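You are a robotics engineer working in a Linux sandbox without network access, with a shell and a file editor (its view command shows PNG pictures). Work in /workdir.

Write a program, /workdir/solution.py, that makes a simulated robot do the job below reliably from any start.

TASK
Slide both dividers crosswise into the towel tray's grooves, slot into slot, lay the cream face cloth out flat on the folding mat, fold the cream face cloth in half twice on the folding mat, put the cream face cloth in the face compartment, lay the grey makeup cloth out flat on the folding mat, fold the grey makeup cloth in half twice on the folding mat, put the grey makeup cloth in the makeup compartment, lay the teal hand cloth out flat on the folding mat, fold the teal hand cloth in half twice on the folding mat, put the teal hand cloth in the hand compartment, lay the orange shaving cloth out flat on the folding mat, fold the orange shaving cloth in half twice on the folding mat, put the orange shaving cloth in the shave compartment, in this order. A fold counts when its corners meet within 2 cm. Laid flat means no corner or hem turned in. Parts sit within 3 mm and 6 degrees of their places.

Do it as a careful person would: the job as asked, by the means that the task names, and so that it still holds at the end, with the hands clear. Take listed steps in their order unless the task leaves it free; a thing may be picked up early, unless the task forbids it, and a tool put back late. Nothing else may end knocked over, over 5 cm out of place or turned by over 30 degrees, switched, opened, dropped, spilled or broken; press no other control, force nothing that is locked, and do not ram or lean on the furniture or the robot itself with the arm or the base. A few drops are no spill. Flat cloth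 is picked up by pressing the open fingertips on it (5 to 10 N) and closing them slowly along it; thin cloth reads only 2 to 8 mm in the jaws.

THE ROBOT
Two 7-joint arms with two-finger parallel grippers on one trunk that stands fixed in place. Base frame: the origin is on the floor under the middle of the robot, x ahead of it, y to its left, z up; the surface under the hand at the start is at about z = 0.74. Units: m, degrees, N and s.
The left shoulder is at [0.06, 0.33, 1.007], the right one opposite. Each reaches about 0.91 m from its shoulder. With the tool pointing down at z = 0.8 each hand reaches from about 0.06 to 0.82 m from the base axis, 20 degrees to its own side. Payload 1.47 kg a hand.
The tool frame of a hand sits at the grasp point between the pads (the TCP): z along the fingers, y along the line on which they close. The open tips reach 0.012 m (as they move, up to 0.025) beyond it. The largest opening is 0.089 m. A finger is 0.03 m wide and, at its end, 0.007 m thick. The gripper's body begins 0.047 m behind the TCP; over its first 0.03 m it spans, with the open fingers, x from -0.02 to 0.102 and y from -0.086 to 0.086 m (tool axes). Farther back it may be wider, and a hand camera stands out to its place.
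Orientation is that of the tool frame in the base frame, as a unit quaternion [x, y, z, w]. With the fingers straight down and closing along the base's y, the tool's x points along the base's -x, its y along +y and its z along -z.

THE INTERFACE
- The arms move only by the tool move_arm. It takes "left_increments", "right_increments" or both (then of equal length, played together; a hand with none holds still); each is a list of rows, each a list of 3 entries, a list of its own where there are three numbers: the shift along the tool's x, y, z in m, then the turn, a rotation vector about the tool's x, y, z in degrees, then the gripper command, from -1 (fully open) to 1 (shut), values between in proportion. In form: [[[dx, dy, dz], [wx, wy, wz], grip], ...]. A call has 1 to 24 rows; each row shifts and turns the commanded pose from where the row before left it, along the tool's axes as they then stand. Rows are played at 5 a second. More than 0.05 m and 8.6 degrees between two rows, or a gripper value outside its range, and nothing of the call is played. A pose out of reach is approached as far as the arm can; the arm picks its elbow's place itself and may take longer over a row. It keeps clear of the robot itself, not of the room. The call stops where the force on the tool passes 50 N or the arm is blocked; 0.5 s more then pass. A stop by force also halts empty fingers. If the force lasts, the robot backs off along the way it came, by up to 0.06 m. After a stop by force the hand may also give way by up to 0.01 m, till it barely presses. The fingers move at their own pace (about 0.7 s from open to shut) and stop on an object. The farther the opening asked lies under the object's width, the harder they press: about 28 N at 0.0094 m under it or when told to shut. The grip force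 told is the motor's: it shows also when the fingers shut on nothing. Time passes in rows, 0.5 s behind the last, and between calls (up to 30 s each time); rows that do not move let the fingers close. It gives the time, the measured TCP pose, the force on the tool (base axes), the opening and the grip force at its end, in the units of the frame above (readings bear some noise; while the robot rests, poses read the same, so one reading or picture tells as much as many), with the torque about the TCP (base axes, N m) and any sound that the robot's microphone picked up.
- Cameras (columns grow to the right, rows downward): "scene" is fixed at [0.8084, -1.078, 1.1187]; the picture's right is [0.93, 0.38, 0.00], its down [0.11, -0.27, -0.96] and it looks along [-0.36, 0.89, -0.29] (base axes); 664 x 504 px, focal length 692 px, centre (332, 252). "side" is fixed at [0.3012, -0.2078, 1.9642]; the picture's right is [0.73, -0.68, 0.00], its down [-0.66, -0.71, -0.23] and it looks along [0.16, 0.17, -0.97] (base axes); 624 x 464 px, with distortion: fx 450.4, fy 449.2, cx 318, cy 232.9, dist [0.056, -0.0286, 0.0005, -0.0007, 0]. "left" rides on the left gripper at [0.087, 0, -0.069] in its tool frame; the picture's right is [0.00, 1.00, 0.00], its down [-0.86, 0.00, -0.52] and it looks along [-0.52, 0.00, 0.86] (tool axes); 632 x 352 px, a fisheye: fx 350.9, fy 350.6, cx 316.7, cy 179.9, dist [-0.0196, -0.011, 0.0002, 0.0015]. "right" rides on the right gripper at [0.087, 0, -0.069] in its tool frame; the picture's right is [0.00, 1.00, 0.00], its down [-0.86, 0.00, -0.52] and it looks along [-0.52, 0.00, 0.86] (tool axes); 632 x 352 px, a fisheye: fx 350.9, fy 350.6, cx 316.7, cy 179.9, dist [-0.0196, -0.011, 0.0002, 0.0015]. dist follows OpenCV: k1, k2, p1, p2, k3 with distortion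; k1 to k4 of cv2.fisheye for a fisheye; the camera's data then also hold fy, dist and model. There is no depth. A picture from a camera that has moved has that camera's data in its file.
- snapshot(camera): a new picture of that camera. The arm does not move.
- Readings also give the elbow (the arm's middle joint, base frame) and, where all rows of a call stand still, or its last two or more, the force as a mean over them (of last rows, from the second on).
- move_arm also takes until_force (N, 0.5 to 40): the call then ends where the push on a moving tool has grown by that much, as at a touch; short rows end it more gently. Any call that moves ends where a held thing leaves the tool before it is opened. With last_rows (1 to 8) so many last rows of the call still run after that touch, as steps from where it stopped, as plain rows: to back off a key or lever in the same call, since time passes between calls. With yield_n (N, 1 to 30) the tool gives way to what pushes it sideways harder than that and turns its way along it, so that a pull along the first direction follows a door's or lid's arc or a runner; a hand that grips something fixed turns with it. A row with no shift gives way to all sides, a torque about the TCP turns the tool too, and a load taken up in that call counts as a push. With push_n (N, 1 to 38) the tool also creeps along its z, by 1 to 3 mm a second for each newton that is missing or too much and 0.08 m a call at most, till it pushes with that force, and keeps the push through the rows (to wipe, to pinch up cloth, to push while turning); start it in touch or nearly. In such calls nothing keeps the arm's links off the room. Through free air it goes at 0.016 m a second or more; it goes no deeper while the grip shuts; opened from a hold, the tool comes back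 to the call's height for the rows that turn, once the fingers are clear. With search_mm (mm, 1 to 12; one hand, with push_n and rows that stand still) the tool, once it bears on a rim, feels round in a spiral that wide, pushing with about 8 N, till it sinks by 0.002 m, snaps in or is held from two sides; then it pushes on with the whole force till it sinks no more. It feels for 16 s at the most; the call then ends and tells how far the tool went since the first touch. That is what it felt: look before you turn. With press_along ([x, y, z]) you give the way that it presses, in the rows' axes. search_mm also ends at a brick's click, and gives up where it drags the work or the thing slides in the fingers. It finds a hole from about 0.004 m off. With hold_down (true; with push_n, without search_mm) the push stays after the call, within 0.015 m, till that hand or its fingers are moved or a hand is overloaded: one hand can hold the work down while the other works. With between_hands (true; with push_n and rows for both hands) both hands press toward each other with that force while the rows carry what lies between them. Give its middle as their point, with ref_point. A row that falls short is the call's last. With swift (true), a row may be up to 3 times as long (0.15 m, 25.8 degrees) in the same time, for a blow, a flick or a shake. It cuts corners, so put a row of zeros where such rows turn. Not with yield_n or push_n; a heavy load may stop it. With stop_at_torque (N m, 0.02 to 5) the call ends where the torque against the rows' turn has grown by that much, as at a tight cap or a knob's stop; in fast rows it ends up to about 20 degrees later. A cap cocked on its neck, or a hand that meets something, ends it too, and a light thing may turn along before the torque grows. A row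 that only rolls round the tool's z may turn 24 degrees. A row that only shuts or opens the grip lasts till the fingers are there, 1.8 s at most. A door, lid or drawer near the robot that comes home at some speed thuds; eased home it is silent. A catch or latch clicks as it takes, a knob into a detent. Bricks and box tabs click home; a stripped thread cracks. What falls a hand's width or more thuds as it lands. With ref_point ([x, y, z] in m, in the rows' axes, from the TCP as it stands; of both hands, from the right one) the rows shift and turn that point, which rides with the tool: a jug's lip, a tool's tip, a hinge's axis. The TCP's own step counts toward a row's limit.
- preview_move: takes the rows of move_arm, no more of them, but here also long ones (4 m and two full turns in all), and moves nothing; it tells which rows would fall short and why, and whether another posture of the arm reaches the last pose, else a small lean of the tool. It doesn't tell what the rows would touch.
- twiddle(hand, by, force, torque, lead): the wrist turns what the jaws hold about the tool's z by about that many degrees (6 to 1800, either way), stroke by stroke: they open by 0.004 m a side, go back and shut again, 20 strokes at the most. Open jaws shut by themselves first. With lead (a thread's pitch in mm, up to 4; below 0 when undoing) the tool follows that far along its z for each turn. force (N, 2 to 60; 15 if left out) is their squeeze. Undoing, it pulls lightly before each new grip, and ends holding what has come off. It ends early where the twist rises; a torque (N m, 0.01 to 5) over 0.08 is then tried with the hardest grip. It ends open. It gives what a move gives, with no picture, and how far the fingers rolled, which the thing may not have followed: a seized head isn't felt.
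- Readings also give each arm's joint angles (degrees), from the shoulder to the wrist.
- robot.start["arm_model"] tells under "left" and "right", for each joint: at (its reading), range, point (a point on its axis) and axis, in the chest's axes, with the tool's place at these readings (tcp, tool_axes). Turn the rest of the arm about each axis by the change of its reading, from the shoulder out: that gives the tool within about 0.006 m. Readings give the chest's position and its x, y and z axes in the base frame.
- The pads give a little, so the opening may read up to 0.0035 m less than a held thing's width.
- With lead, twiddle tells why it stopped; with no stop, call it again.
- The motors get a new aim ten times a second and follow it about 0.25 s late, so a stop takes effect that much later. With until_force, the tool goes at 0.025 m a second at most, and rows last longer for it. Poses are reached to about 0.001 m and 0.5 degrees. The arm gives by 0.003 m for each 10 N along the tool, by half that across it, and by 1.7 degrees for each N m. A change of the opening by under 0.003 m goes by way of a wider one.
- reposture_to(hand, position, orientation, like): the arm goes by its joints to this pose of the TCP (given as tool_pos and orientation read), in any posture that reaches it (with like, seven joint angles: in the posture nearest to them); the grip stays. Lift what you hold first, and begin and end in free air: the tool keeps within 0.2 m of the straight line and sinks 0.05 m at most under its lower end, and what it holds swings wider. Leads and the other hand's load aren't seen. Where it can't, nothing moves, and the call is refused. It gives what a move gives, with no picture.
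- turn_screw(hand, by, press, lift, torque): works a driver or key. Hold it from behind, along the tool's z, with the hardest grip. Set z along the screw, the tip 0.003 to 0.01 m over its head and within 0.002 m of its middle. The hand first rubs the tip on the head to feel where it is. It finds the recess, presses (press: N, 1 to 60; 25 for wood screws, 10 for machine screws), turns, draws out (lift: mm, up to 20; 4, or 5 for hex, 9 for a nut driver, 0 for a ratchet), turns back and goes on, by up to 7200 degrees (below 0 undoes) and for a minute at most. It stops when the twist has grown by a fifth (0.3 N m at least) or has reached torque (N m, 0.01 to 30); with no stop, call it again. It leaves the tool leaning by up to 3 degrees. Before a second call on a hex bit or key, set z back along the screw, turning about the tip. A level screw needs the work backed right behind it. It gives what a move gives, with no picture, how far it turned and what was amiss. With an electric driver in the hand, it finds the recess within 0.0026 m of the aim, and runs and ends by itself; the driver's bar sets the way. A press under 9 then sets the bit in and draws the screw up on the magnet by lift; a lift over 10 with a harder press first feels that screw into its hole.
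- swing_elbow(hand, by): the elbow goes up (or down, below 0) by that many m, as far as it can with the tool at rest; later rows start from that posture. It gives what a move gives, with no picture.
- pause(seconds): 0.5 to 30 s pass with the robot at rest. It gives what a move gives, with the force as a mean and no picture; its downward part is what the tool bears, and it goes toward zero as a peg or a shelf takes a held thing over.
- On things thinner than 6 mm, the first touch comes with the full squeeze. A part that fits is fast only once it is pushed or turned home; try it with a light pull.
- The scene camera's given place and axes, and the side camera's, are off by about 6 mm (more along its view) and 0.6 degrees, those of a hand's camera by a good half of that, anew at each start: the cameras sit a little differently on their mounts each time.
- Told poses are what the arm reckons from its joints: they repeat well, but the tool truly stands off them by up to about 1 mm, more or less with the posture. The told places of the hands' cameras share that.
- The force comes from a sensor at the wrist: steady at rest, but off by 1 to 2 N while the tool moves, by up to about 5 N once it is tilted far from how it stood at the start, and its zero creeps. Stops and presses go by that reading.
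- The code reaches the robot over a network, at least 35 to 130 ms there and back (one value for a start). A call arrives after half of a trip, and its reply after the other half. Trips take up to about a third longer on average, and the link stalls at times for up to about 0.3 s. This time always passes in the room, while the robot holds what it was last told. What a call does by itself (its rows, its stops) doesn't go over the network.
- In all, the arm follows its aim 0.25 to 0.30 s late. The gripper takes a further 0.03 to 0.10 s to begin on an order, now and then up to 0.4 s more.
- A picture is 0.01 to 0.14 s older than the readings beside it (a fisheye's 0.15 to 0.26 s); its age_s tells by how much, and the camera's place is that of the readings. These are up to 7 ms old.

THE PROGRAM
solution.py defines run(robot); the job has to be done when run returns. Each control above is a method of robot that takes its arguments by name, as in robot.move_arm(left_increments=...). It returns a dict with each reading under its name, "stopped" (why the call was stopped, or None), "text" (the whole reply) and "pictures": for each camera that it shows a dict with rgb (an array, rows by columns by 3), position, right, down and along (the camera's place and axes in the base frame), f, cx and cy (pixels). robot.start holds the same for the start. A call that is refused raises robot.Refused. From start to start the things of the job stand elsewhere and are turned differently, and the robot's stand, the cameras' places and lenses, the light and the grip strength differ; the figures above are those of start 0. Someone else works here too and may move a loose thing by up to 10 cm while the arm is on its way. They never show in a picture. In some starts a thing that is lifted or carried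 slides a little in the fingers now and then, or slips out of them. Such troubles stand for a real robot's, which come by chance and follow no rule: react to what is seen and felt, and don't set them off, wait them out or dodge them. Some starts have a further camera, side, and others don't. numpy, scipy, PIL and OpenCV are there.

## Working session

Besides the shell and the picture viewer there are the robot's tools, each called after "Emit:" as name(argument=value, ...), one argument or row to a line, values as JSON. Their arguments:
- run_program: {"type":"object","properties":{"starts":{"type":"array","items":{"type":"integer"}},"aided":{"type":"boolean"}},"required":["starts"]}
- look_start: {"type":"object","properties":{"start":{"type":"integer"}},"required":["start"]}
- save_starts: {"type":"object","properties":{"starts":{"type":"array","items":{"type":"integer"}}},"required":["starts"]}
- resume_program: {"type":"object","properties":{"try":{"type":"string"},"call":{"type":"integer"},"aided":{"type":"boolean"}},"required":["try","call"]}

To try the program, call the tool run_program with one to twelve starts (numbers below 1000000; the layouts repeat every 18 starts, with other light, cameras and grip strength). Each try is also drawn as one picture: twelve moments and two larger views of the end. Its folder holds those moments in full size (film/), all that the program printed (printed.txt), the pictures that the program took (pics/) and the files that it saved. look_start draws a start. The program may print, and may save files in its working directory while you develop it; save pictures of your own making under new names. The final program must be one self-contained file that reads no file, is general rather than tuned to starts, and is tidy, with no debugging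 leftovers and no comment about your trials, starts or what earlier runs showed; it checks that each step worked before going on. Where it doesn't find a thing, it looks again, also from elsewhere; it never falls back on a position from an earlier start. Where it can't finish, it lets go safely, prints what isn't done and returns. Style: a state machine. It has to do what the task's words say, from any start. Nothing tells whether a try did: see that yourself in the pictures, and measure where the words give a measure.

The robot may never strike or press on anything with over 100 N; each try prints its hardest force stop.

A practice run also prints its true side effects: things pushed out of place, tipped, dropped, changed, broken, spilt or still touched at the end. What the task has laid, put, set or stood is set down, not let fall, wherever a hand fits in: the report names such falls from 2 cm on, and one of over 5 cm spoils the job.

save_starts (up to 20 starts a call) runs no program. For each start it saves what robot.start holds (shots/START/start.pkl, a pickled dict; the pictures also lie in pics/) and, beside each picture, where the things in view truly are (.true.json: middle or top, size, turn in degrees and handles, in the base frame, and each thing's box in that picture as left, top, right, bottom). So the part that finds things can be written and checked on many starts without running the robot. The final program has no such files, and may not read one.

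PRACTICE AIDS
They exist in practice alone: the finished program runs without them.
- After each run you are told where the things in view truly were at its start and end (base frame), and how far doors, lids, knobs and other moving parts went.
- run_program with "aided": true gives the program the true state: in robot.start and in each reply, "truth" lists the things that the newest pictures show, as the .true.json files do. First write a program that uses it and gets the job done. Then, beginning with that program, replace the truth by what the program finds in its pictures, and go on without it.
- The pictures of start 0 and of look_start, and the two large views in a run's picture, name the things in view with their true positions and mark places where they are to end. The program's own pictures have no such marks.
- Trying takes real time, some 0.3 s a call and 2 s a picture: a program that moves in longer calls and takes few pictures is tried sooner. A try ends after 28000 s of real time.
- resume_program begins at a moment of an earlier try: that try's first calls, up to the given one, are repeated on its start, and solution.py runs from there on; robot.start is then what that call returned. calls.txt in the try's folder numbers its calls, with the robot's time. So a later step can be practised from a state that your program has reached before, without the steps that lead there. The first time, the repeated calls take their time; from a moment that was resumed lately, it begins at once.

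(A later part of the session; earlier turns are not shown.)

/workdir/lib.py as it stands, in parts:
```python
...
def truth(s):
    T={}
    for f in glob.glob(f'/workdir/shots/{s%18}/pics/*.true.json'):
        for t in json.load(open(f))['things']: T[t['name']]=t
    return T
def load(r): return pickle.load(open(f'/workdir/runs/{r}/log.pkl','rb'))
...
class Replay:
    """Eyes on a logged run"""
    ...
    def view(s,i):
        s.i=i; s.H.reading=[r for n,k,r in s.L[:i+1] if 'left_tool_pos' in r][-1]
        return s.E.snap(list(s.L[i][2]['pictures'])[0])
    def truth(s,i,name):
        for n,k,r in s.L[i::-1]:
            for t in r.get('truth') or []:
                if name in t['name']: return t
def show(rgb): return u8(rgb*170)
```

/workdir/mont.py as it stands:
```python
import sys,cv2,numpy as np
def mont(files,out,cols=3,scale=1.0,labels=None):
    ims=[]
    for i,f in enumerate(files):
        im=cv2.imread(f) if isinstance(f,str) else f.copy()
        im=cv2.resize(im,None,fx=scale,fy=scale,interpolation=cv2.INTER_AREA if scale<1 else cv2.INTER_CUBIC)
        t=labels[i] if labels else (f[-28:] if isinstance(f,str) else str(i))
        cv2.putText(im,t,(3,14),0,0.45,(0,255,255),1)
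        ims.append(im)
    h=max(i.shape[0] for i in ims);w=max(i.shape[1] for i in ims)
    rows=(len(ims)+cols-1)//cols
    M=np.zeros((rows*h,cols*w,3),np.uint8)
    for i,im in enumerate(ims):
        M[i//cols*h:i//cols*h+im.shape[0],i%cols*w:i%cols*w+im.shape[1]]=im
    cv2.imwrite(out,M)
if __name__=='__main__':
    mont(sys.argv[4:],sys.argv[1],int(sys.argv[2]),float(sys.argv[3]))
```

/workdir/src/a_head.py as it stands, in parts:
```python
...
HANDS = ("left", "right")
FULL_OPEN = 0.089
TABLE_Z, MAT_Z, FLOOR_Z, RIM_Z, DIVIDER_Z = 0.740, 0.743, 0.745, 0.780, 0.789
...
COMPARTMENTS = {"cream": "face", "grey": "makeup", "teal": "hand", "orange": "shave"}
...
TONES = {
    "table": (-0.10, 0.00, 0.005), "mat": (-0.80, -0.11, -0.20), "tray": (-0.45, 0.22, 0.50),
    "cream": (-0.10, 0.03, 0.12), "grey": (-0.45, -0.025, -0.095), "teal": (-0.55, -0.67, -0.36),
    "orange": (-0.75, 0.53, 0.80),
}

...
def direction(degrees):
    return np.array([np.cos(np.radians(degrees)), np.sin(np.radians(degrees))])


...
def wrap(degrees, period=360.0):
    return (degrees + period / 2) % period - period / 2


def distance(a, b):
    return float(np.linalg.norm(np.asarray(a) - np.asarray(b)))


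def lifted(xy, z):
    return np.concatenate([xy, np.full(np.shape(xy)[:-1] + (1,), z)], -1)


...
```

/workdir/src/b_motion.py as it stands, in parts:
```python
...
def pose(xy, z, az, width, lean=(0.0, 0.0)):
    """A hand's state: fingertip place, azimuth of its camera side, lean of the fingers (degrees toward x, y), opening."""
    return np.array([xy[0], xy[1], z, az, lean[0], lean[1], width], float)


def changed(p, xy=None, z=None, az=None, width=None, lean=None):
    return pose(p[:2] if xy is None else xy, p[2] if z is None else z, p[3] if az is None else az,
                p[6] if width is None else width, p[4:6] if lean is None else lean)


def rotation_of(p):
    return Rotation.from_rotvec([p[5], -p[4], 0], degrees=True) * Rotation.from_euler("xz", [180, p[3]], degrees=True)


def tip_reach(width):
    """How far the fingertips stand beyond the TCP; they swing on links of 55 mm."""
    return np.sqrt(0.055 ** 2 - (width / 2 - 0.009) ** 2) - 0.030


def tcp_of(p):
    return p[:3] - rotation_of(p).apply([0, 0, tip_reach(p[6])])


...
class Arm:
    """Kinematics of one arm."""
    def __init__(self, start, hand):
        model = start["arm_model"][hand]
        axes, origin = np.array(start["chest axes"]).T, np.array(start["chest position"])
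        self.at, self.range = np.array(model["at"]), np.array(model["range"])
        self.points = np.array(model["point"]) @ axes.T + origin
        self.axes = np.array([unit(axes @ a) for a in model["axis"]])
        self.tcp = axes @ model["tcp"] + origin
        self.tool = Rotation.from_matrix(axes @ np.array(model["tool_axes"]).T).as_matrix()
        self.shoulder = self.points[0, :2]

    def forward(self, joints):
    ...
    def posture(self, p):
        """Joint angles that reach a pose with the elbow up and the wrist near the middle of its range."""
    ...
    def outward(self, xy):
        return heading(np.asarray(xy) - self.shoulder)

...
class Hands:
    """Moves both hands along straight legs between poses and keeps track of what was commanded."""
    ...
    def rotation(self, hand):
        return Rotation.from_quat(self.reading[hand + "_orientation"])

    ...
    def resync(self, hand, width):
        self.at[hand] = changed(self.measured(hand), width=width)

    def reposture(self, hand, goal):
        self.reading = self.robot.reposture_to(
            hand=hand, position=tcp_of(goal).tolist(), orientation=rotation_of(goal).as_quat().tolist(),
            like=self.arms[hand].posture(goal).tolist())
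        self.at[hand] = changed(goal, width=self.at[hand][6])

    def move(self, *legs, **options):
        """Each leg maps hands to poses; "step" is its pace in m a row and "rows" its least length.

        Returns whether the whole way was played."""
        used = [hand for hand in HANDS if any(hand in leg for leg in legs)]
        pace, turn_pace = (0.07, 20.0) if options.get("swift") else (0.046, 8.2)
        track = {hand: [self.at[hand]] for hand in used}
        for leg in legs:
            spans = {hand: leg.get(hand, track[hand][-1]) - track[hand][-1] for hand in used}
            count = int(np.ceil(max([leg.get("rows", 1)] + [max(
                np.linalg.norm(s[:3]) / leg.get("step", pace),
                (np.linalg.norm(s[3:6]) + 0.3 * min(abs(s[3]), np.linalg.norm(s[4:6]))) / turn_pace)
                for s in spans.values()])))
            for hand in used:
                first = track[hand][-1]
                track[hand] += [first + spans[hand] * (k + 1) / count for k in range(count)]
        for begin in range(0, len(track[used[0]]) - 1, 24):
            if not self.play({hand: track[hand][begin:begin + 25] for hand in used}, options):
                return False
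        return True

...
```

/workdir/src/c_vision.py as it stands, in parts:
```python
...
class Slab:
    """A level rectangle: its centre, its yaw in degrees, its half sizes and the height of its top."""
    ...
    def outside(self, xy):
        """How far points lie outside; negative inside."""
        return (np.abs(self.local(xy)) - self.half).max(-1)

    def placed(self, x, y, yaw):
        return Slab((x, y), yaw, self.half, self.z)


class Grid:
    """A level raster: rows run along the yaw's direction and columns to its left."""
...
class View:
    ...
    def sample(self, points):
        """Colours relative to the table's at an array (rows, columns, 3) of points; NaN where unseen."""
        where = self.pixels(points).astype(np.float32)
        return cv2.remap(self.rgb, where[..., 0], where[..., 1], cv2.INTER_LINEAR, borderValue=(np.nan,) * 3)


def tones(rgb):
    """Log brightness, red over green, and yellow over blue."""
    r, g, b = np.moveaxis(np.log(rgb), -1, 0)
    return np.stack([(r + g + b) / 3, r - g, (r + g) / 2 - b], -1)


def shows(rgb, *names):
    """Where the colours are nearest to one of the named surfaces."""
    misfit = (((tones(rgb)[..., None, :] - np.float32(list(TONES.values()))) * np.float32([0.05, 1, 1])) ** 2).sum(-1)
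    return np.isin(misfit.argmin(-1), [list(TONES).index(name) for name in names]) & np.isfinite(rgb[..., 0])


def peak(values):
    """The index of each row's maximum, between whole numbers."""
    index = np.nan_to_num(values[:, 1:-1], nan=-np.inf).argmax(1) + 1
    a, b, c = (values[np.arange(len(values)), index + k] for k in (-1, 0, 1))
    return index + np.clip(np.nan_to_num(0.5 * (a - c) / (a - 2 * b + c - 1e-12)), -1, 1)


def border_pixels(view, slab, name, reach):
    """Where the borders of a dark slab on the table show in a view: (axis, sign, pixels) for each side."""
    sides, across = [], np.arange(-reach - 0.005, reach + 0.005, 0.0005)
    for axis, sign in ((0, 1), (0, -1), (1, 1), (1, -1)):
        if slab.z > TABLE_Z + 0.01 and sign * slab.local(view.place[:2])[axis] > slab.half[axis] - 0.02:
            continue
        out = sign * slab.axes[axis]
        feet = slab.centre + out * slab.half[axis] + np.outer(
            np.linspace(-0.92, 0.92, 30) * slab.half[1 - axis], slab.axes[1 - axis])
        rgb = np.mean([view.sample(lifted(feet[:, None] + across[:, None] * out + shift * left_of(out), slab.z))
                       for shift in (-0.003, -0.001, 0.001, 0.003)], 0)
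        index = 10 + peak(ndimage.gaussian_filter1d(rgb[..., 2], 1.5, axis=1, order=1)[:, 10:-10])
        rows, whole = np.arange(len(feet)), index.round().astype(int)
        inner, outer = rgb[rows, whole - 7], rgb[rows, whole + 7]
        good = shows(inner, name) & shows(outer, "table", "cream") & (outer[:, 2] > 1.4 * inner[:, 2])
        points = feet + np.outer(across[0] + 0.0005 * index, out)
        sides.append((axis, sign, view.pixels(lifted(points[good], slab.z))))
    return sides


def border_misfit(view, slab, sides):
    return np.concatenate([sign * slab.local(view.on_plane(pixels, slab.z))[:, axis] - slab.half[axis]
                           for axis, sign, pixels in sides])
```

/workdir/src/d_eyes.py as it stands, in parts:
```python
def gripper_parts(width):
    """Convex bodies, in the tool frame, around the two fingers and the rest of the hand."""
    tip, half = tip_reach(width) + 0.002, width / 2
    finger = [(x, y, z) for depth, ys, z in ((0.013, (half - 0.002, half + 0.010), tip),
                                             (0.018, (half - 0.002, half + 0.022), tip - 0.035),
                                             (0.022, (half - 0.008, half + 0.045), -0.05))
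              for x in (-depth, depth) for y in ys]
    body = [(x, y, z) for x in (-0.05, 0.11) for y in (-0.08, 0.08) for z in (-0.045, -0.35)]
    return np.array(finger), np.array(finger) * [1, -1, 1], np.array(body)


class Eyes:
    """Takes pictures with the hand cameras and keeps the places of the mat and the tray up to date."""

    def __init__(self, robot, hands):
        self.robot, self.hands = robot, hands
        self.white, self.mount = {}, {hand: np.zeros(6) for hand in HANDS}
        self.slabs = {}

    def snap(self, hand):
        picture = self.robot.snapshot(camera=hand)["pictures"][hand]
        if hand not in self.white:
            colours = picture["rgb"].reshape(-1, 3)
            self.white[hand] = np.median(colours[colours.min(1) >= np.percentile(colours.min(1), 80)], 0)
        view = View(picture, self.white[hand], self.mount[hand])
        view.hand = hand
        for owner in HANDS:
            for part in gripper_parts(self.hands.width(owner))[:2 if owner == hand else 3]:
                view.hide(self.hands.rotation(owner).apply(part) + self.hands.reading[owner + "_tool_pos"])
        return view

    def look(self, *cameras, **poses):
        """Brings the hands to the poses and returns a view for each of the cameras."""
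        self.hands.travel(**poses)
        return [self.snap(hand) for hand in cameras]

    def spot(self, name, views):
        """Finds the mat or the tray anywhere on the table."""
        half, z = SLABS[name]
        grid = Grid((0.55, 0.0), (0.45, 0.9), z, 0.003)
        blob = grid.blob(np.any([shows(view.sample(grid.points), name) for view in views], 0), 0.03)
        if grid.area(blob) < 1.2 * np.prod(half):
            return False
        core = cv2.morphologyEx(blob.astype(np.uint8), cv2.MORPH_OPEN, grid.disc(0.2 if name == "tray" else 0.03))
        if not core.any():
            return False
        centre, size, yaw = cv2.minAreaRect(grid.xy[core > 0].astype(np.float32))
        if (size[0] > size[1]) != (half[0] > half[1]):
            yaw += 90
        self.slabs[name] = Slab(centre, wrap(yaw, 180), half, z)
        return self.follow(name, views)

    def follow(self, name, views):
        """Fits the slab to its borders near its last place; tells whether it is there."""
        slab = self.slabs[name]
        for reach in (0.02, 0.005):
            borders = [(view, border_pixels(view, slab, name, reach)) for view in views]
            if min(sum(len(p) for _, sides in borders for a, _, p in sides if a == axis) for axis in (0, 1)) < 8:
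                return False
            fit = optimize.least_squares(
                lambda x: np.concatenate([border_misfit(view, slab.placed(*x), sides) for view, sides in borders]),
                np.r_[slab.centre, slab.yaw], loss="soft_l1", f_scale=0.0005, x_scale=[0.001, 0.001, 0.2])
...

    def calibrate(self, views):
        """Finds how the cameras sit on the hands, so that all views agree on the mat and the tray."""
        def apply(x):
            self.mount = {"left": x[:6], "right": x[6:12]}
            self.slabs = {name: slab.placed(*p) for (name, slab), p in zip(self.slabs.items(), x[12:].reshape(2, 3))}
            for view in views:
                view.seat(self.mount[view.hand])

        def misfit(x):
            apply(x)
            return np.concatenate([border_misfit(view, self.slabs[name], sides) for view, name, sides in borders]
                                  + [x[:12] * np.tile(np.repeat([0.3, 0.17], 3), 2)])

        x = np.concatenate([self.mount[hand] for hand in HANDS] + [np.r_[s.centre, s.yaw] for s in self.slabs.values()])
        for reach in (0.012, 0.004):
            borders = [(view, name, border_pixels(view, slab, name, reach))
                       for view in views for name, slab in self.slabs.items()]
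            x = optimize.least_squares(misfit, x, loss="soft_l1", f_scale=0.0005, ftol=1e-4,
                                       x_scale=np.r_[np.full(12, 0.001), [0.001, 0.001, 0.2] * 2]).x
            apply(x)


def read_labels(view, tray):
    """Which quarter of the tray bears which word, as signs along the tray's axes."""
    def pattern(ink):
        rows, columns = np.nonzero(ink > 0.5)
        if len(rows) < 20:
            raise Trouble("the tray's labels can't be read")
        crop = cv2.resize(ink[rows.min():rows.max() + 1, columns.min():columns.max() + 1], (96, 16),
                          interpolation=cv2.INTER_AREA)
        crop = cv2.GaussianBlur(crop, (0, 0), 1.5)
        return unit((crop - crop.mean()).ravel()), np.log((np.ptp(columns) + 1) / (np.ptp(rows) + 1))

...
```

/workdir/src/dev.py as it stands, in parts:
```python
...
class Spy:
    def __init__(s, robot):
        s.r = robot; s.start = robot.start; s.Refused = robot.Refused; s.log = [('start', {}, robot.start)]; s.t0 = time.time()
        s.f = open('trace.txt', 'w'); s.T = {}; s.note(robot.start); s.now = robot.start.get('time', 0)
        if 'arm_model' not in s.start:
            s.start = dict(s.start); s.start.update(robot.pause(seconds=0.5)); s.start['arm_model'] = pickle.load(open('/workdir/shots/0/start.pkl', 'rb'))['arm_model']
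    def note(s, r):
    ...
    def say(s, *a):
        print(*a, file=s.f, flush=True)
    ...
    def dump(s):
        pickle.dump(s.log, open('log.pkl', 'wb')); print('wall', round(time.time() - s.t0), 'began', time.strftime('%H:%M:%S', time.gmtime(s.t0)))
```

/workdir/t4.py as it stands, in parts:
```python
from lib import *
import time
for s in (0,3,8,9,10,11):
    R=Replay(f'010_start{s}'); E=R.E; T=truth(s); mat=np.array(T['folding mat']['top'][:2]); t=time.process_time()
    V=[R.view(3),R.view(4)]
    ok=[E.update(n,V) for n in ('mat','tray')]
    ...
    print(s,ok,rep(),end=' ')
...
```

View /workdir/v/a.png

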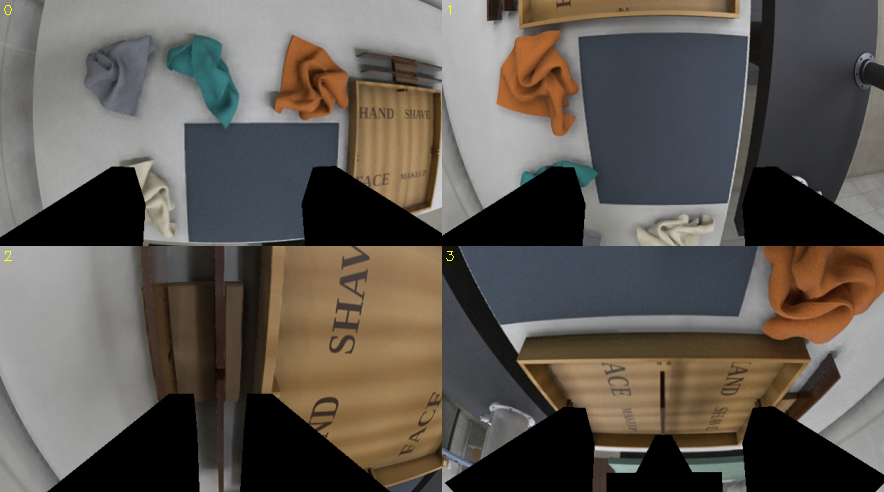

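```bash
cd /workdir; cat > ed.py <<'E'
def sub(f,a,b):
    p='/workdir/src/'+f; s=open(p).read()
    assert s.count(a)==1,(s.count(a),a[:60]); open(p,'w').write(s.replace(a,b))
def between(f,a,z,b):
    p='/workdir/src/'+f; s=open(p).read()
    assert s.count(a)==1,(s.count(a),a[:60]); i=s.index(a); j=s.index(z,i+1) if z else len(s); open(p,'w').write(s[:i]+b+s[j:])
E
python - <<'E'
from ed import *
between('d_eyes.py','def gripper_parts','class Eyes','''def gripper_parts(width):
    """Convex bodies, in the tool frame, around the pads, the knuckles and, last, the rest of the hand."""
    def body(*sections):
        return np.array([(x, y, z) for xs, ys, z in sections for x in xs for y in ys])

    tip, half = tip_reach(width) + 0.002, width / 2
    waist = ((-0.017, 0.017), (half - 0.002, half + 0.011), tip - 0.042)
    pad = body(((-0.013, 0.013), (half - 0.002, half + 0.009), tip), waist)
    knuckle = body(waist, ((-0.020, 0.020), (half - 0.008, half + 0.025), tip - 0.055))
    palm = body(*[((-0.05, 0.11), (-0.08, 0.08), z) for z in (-0.04, -0.35)])
    return pad, pad * [1, -1, 1], knuckle, knuckle * [1, -1, 1], palm


''')
sub('d_eyes.py','[:2 if owner == hand else 3]','[:-1 if owner == hand else None]')
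between('d_eyes.py','    def spot','    def calibrate','''    def spot(self, name, views):
        """The likeliest places of the mat or the tray anywhere on the table."""
        half, z = SLABS[name]
        grid, stencil = Grid((0.55, 0.0), (0.5, 0.95), z, 0.005), Grid((0, 0), 0.3, z, 0.005)
        rgb = composite(views, grid)
        evidence = shows(rgb, name).astype(np.float32) - 0.5 * np.isfinite(rgb[..., 0])
        best = []
        for yaw in range(-90, 90, 4):
            inside = Slab((0, 0), yaw, half, z).outside(stencil.xy) < 0
            score = cv2.filter2D(evidence, -1, inside.astype(np.float32), borderType=cv2.BORDER_CONSTANT)
            best.append((score.max(), yaw, grid.xy.reshape(-1, 2)[score.argmax()]))
        _, yaw, centre = max(best)
        return [Slab(centre, wrap(yaw + turn, 180), half, z) for turn in (0, 90)]

    def update(self, name, views):
        """Measures the mat or the tray, near its last place or else anywhere; tells whether it was found."""
        fits = [fit_slab(self.slabs[name], name, views)] if name in self.slabs else []
        if not fits or fits[0][0] > 0.002:
            fits += [fit_slab(slab, name, views) for slab in self.spot(name, views)]
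        misfit, slab = min(fits, key=lambda fit: fit[0])
        if misfit < 0.006:
            self.slabs[name] = slab
        return misfit < 0.006

''')
open('src/c_vision.py','a').write('''def fit_slab(slab, name, views):
    """Moves a slab onto its borders in the views; returns the misfit and the slab."""
    for reach in (0.02, 0.008):
        borders = [(view, border_pixels(view, slab, name, reach)) for view in views]
        counts = [sum(len(p) for _, sides in borders for *side, p in sides if side == [axis, sign])
                  for axis in (0, 1) for sign in (1, -1)]
        if sorted(counts)[1] < 4:
            return np.inf, slab
        fit = optimize.least_squares(
            lambda x: np.concatenate([border_misfit(view, slab.placed(*x), sides) for view, sides in borders]),
            np.r_[slab.centre, slab.yaw], loss="soft_l1", f_scale=0.001, x_scale=[0.001, 0.001, 0.2], ftol=1e-4)
        slab = slab.placed(*fit.x)
    return np.percentile(np.abs(fit.fun), 80), slab


''')
sub('c_vision.py','def tones(','''def composite(views, grid):
    """The grid's colours, each from the nearest camera that sees it."""
    samples = np.array([view.sample(grid.points) for view in views])
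    far = np.array([np.linalg.norm(grid.xy - view.place[:2], axis=-1) for view in views]) + 9 * np.isnan(samples[..., 0])
    return np.take_along_axis(samples, far.argmin(0)[None, ..., None], 0)[0]


def tones(''')
sub('d_eyes.py','''        rows, columns = np.nonzero(ink > 0.5)
''','''        strokes = (np.diff(1 * (ink > 0.5)) > 0).sum(1)
        rows, columns = np.nonzero((ink > 0.5) & (ndimage.median_filter(strokes, 5) >= 0.3 * strokes.max())[:, None])
''')
E
python t4.py
```

```text
Traceback (most recent call last):
  File "/workdir/t4.py", line 8, in <module>
    print(s,ok,rep(),end=' ')
               ~~~^^
  File "/workdir/t4.py", line 7, in <lambda>
    rep=lambda:[(((E.slabs[n].centre-mat-o)*1e3).round(1),round(E.slabs[n].yaw,2)) for n,o in (('mat',0),('tray',[.065,-.39]))]
                   ~~~~~~~^^^
KeyError: 'tray'
```

```bash
cd /workdir; cat > t5.py <<'E'
from lib import *
for s in (0,3,8,9,10,11):
    R=Replay(f'010_start{s}'); E=R.E; T=truth(s); mat=np.array(T['folding mat']['top'][:2])
    V=[R.view(3),R.view(4)]
    for sl in E.spot('tray',V):
        m,f=fit_slab(sl,'tray',V)
        print(s,sl.centre-mat,sl.yaw,[[(a,g,len(p)) for a,g,p in border_pixels(v,sl,'tray',.02)] for v in V],round(m,4),f.centre-mat,round(f.yaw,1))
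E
python t5.py
```

```text
0 [ 0.085 -0.395] 2.0 [[(0, 1, 9), (0, -1, 1), (1, -1, 0)], [(0, 1, 8), (0, -1, 2), (1, 1, 7), (1, -1, 2)]] inf [ 0.085 -0.395] 2.0
0 [ 0.085 -0.395] -88.0 [[(0, 1, 0), (1, 1, 8), (1, -1, 0)], [(0, 1, 1), (0, -1, 11), (1, 1, 5), (1, -1, 0)]] inf [ 0.085 -0.395] -88.0
3 [ 0.065 -0.395] 2.0 [[(0, 1, 0), (0, -1, 5), (1, -1, 0)], [(0, 1, 3), (0, -1, 13), (1, 1, 0), (1, -1, 1)]] inf [ 0.065 -0.395] 2.0
3 [ 0.065 -0.395] -88.0 [[(0, 1, 0), (1, 1, 0), (1, -1, 7)], [(0, 1, 0), (0, -1, 1), (1, 1, 6), (1, -1, 12)]] inf [ 0.065 -0.395] -88.0
8 [ 0.065 -0.39 ] 2.0 [[(0, 1, 2), (0, -1, 6), (1, -1, 0)], [(0, 1, 2), (0, -1, 5), (1, 1, 4), (1, -1, 1)]] 0.0045 [ 0.07  -0.387] 0.4
8 [ 0.065 -0.39 ] -88.0 [[(0, 1, 0), (1, 1, 2), (1, -1, 7)], [(0, 1, 10), (0, -1, 4), (1, 1, 2), (1, -1, 4)]] 0.0082 [ 0.064 -0.384] -94.6
9 [ 0.07  -0.385] -2.0 [[(0, 1, 12), (0, -1, 9), (1, -1, 12)], [(0, 1, 10), (0, -1, 3), (1, 1, 8), (1, -1, 0)]] 0.0024 [ 0.069 -0.386] -0.5
9 [ 0.07  -0.385] 88.0 [[(0, -1, 12), (1, 1, 11), (1, -1, 12)], [(0, 1, 14), (0, -1, 2), (1, 1, 2), (1, -1, 9)]] 0.0059 [ 0.07  -0.385] 84.9
10 [ 0.075 -0.39 ] 2.0 [[(0, 1, 3), (0, -1, 2), (1, -1, 0)], [(0, 1, 9), (0, -1, 2), (1, 1, 0), (1, -1, 2)]] inf [ 0.075 -0.39 ] 2.0
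10 [ 0.075 -0.39 ] -88.0 [[(0, 1, 0), (1, 1, 5), (1, -1, 3)], [(0, 1, 9), (0, -1, 1), (1, 1, 7), (1, -1, 3)]] inf [ 0.081 -0.376] -89.1
11 [ 0.075 -0.385] -2.0 [[(0, 1, 2), (0, -1, 5), (1, -1, 12)], [(0, 1, 0), (0, -1, 4), (1, 1, 6), (1, -1, 1)]] 0.003 [ 0.074 -0.369] 0.1
11 [ 0.075 -0.385] 88.0 [[(0, -1, 3), (1, 1, 4), (1, -1, 1)], [(0, 1, 7), (0, -1, 0), (1, 1, 3), (1, -1, 1)]] inf [ 0.075 -0.385] 88.0
```

```bash
cd /workdir; cat > t5.py <<'E'
from lib import *
ims=[]
PAL=np.array([[200,200,200],[90,60,40],[40,120,160],[170,240,250],[140,120,120],[130,140,20],[20,90,230],[0,0,0]],np.uint8)
def lab(rgb):
    o=np.zeros(rgb.shape,np.uint8)
    for i,n in enumerate(TONES): o[shows(rgb,n)]=PAL[i]
    return o
for s in (3,11):
    R=Replay(f'010_start{s}'); E=R.E; T=truth(s); mat=np.array(T['folding mat']['top'][:2])
    V=[R.view(3),R.view(4),R.view(12)]
    for v in V[1:]:
        p=lifted(mat+[.065+.05,-.39-.176]+np.outer(np.arange(-14,13,2)*1e-3,[0,-1]),.78)[None]
        print(tones(v.sample(p))[0].T.round(2))
    g=Grid(mat+[.1,-.33],(.28,.3),.78,.0015); a=V[1].sample(g.points)[::-1,::-1]; ims+=[show(a),lab(a)]
mont(ims,'v/a.png',4,.9)
E
python t5.py
```

```text
[[-1.45 -1.36 -1.34 -1.06 -0.61 -0.33 -0.21 -0.15 -0.09 -0.04 -0.02 -0.01 -0.    0.01]
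 [ 0.41  0.38  0.36  0.31  0.23  0.18  0.16  0.14  0.09  0.04  0.01  0.    0.    0.  ]
 [ 1.    0.9   0.95  0.79  0.54  0.43  0.38  0.3   0.19  0.08  0.02 -0.   -0.01 -0.01]]
[[-1.41 -1.26 -1.22 -0.81 -0.33 -0.19 -0.15 -0.1  -0.01  0.02  0.02  0.04  0.05  0.06]
 [ 0.4   0.37  0.37  0.29  0.19  0.17  0.16  0.13  0.06  0.01  0.   -0.   -0.    0.  ]
 [ 1.05  0.92  0.97  0.71  0.48  0.44  0.4   0.28  0.09  0.01 -0.   -0.   -0.   -0.01]]
[[-0.87 -1.29 -1.24 -0.44 -0.22 -0.2  -0.2  -0.19 -0.14 -0.11 -0.1  -0.1  -0.1  -0.07]
 [ 0.19  0.31  0.32  0.19  0.17  0.16  0.12  0.06  0.01 -0.01 -0.01 -0.    0.   -0.01]
 [ 0.39  0.7   0.85  0.43  0.39  0.37  0.29  0.15  0.04  0.   -0.01 -0.    0.    0.  ]]
[[-1.31 -1.21 -1.26 -0.65 -0.17 -0.14 -0.13 -0.04  0.03  0.03  0.04  0.04  0.05  0.07]
 [ 0.37  0.36  0.38  0.26  0.17  0.17  0.16  0.09  0.02  0.   -0.01 -0.01  0.   -0.  ]
 [ 0.96  0.91  1.06  0.64  0.43  0.44  0.4   0.2   0.04 -0.   -0.01 -0.   -0.    0.  ]]
```

View /workdir/v/a.png

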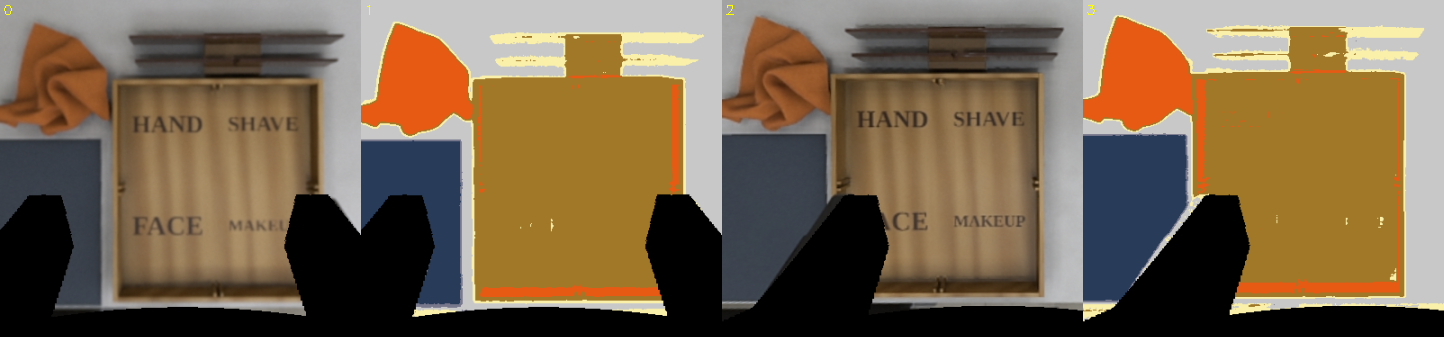

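```bash
cd /workdir; python - <<'E'
from ed import *
sub('d_eyes.py','(half - 0.002, half + 0.011), tip - 0.042','(half - 0.002, half + 0.017), tip - 0.042')
sub('c_vision.py','''        index = 10 + peak(ndimage.gaussian_filter1d(rgb[..., 2], 1.5, axis=1, order=1)[:, 10:-10])
''','''        contrast = rgb @ ((-1, 0, 1) if name == "tray" else (0, 0, 1))
        index = 10 + peak(ndimage.gaussian_filter1d(contrast, 1.5, axis=1, order=1)[:, 10:-10])
''')
sub('c_vision.py','''        inner, outer = rgb[rows, whole - 7], rgb[rows, whole + 7]
        good = shows(inner, name) & shows(outer, "table", "cream") & (outer[:, 2] > 1.4 * inner[:, 2])
''','''        inner, outer = (rows, whole - 7), (rows, whole + 7)
        good = shows(rgb[inner], name) & (contrast[outer] > contrast[inner] + 0.12)
        good &= shows(rgb[outer], "table", "cream") | (shows(rgb[outer], "mat") & (name != "mat"))
''')
sub('c_vision.py','Where the borders of a dark slab on the table show','Where the borders of the mat or the tray show')
sub('a_head.py','''    "orange": (-0.75, 0.53, 0.80),
''','''    "orange": (-0.75, 0.55, 0.88), "wall": (-1.30, 0.37, 0.92), "divider": (-1.30, 0.17, 0.17),
''')
sub('c_vision.py','np.float32([0.05, 1, 1])','np.float32([0.05, 1.5, 1])')
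E
cat >> lib.py <<'E'
PAL=np.array([[200,200,200],[90,60,40],[40,120,160],[170,240,250],[140,120,120],[130,140,20],[20,90,230],[20,70,90],[0,0,120],[255,0,255],[0,255,0]],np.uint8)
def lab(rgb):
    o=np.zeros(rgb.shape,np.uint8)
    for i,n in enumerate(TONES): o[shows(rgb,n)]=PAL[i]
    return o
E
python t4.py; cat > t5.py <<'E'
from lib import *
ims=[]
for s in (0,8):
    R=Replay(f'010_start{s}'); V=[R.view(i) for i in (3,4,7,25)]
    ims+=[lab(v.rgb) for v in V[::2]+V[3:]]
mont(ims,'v/a.png',3,.7)
E
python t5.py
```

```text
0 [np.True_, np.True_] [(array([1.5, 0.1]), -0.17), (array([ 1.4, -4.7]), 0.0)] [(array([ 0.8, -1.3]), -0.05), (array([ 0.2, -1.2]), -0.05)] 2.7
{'face': [-1, 1], 'makeup': [-1, -1], 'hand': [1, 1], 'shave': [1, -1]} [[0.2, -0.11, 0.7, -0.24], [-0.1, -0.17, -0.01, 0.59], [0.49, -0.14, 0.19, 0.17], [-0.41, 0.3, -0.4, -0.49]]
3 [np.True_, np.True_] [(array([-3.1, -0.1]), -0.2), (array([-2.4, -3.1]), 0.42)] [(array([-0.1, -0.8]), -0.12), (array([-1.1, -0.4]), -0.12)] 3.2
{'face': [-1, 1], 'makeup': [-1, -1], 'hand': [1, 1], 'shave': [1, -1]} [[0.19, -0.12, 0.68, -0.2], [-0.17, -0.14, -0.06, 0.51], [0.47, -0.12, 0.19, 0.2], [-0.41, 0.37, -0.4, -0.48]]
8 [np.True_, np.True_] [(array([3., 3.]), -0.05), (array([0.2, 2.6]), -0.44)] [(array([-0.7, -0.6]), -0.03), (array([-1. ,  0.5]), -0.06)] 3.0
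{'face': [-1, 1], 'makeup': [-1, -1], 'hand': [1, 1], 'shave': [1, -1]} [[0.2, -0.12, 0.69, -0.2], [-0.13, -0.13, -0.05, 0.6], [0.63, -0.05, 0.31, 0.14], [-0.4, 0.4, -0.36, -0.44]]
9 [np.True_, np.True_] [(array([2.5, 0.9]), 0.01), (array([1.7, 2.9]), -0.03)] [(array([ 1.3, -1.7]), 0.06), (array([ 1.3, -0.9]), 0.07)] 2.4
{'face': [-1, 1], 'makeup': [-1, -1], 'hand': [1, 1], 'shave': [1, -1]} [[0.22, -0.11, 0.76, -0.24], [-0.12, -0.24, -0.01, 0.5], [0.7, -0.02, 0.37, 0.13], [-0.42, 0.28, -0.39, -0.46]]
10 [np.True_, np.True_] [(array([3.2, 1.3]), 0.2), (array([5.3, 2. ]), 0.29)] [(array([0.6, 0.4]), 0.01), (array([0.8, 1. ]), 0.01)] 2.8
{'face': [-1, 1], 'makeup': [-1, -1], 'hand': [1, 1], 'shave': [1, -1]} [[0.23, -0.14, 0.77, -0.19], [-0.1, -0.16, -0.02, 0.6], [0.7, -0.02, 0.37, 0.14], [-0.38, 0.34, -0.4, -0.48]]
11 [np.True_, np.True_] [(array([5.5, 0.7]), 0.29), (array([5.9, 1.2]), 0.24)] [(array([0.5, 0.1]), 0.19), (array([1.1, 1.3]), 0.11)] 2.9
{'face': [-1, 1], 'makeup': [-1, -1], 'hand': [1, 1], 'shave': [1, -1]} [[0.22, -0.1, 0.75, -0.24], [-0.13, -0.14, -0.05, 0.61], [0.66, -0.06, 0.33, 0.14], [-0.41, 0.28, -0.38, -0.47]]
```

View /workdir/v/a.png

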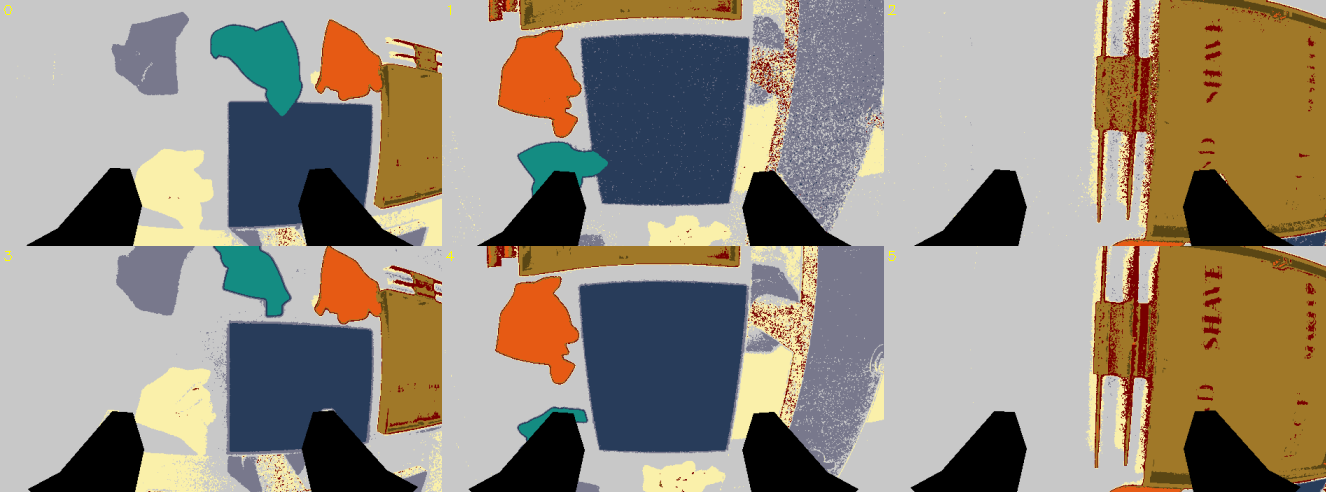

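```bash
cd /workdir; python - <<'E'
from lib import *
st=pickle.load(open('shots/0/start.pkl','rb')); print(st['arm_model']['left']['range'])
print([tuple(truth(s)['folding mat']['top'][:2]) for s in range(18)])
A={h:Arm(st,h) for h in HANDS}
for h,xy,z,az in (('left',(.175,.057),1.01,90),('left',(.25,.057),.75,90),('right',(.175,.043),1.01,-90),('right',(.25,.043),.75,-90),('right',(.25,.043),.75,-70)):
    p=pose(xy,z,az,0); j=A[h].posture(p); t,R,_,_=A[h].forward(j); print(h,xy,j.round(0),(t-tcp_of(p)).round(3))
from ed import *
sub('b_motion.py','''    def move(self, *legs''','''    def travel(self, **goals):
        """Brings hands to their goals by way of the free air above the things on the table."""
        legs = [{hand: changed(p, z=max(p[2], CLEAR_Z)) for hand, p in goals.items()}]
        if min(self.at[hand][2] for hand in goals) < CLEAR_Z - 0.01:
            legs.insert(0, {hand: changed(self.at[hand], z=max(self.at[hand][2], CLEAR_Z)) for hand in goals})
        self.move(*legs, dict(goals, step=0.04), goals, swift=True)
        for hand, goal in goals.items():
            if not self.arrived(hand, goal):
                self.move({hand: changed(self.at[hand], z=max(self.at[hand][2], CLEAR_Z + 0.06))})
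                self.reposture(hand, changed(goal, z=max(goal[2], CLEAR_Z + 0.06)))
                self.move({hand: goal})
            self.resync(hand, goal[6])

    def arrived(self, hand, goal):
        return (distance(self.reading[hand + "_tool_pos"], tcp_of(goal)) < 0.006
                and (self.rotation(hand) * rotation_of(goal).inv()).magnitude() < np.radians(4))

    def move(self, *legs''')
sub('a_head.py','SLABS =','CLEAR_Z = 0.85\nSLABS =')
E
cat >> src/dev.py <<'E'
def save_eyes(E):
    pickle.dump(dict(white=E.white,mount=E.mount,slabs={k:(s.centre,s.yaw,s.half,s.z) for k,s in E.slabs.items()}),open('eyes.pkl','wb'))
E
cat > src/p8.py <<'E'
def run(robot):
    S = Spy(robot)
    try: main(S)
    finally: S.dump()
def main(S):
    H=Hands(S); E=Eyes(S,H)
    def overhead(hand,xy,z,az=None,lean=28):
        az=H.arms[hand].outward(xy) if az is None else az; d=direction(az)
        return pose(xy-0.04*d,z,az,FULL_OPEN,lean*d)
    H.reposture('right',pose([0.50,-0.33],1.17,0,0.089,(28,0))); H.reposture('left',pose([0.50,0.25],1.17,0,0.089,(28,0)))
    V=[E.snap(h) for h in HANDS]; ok=[bool(E.update(n,V)) for n in ('mat','tray')]
    mat,tray=E.slabs['mat'].centre,E.slabs['tray'].centre
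    V+=E.look(*HANDS,left=pose(mat+[0,0.125],MAT_Z+0.335,90,0.089,(0,8)),right=pose(mat+[0,-0.125],MAT_Z+0.335,-90,0.089,(0,-8)))
    V+=E.look(*HANDS,left=overhead('left',mat,1.0,-60),right=overhead('right',tray-[0,0.02],1.05,-90,25))
    V+=E.look('right',right=overhead('right',tray+[0.02,0],1.05,0,25))
    E.calibrate(V); save_eyes(E); tm=np.array(S.truth('folding mat')['top'][:2])
    q,sc=read_labels(V[-1],E.slabs['tray'])
    S.say('CAL',ok,[(((E.slabs[n].centre-tm-o)*1e3).round(1),round(E.slabs[n].yaw,2)) for n,o in (('mat',0),('tray',[.065,-.39]))],[v.tolist() for v in q.values()],sc.max(1).round(2))
    C={n:np.array(S.truth(n)['centre'][:2]) for n in COMPARTMENTS}
    E.look(*HANDS,left=overhead('left',C['cream'],0.98),right=overhead('right',tray+[0.235,-0.03],0.93,0,31))
    E.look(*HANDS,left=overhead('left',C['grey'],0.98),right=overhead('right',C['orange'],0.98))
    E.look('left',left=overhead('left',C['teal'],0.98),right=overhead('right',tray,1.05))
E
cat src/[a-z]_*.py src/dev.py src/p8.py > solution.py
```

```text
[[-175.0, 175.0], [-116.0, 118.0], [-175.0, 175.0], [-3.0, 181.0], [-175.0, 175.0], [-95.0, 178.0], [-175.0, 175.0]]
[(0.415, 0.05), (0.365, 0.1), (0.415, 0.05), (0.365, 0.0), (0.365, 0.0), (0.415, 0.05), (0.415, 0.05), (0.415, 0.05), (0.465, 0.05), (0.415, 0.15), (0.415, -0.05), (0.365, 0.15), (0.415, 0.05), (0.415, 0.05), (0.415, 0.05), (0.465, 0.1), (0.415, 0.1), (0.365, 0.15)]
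left (0.175, 0.057) [ 61. -36.   5. 138.   3.  78. 154.] [0. 0. 0.]
left (0.25, 0.057) [ 55.  -2.   0. 157.   0.  24. 145.] [-0. -0. -0.]
right (0.175, 0.043) [ 70. -17.   3. 123.   1.  74. 162.] [-0. -0. -0.]
right (0.25, 0.043) [ 66.  11.  -3. 140.   1.  29. 152.] [ 0. -0.  0.]
right (0.25, 0.043) [ 66.  11.  -3. 140.   1.  29. 132.] [-0.  0.  0.]
```

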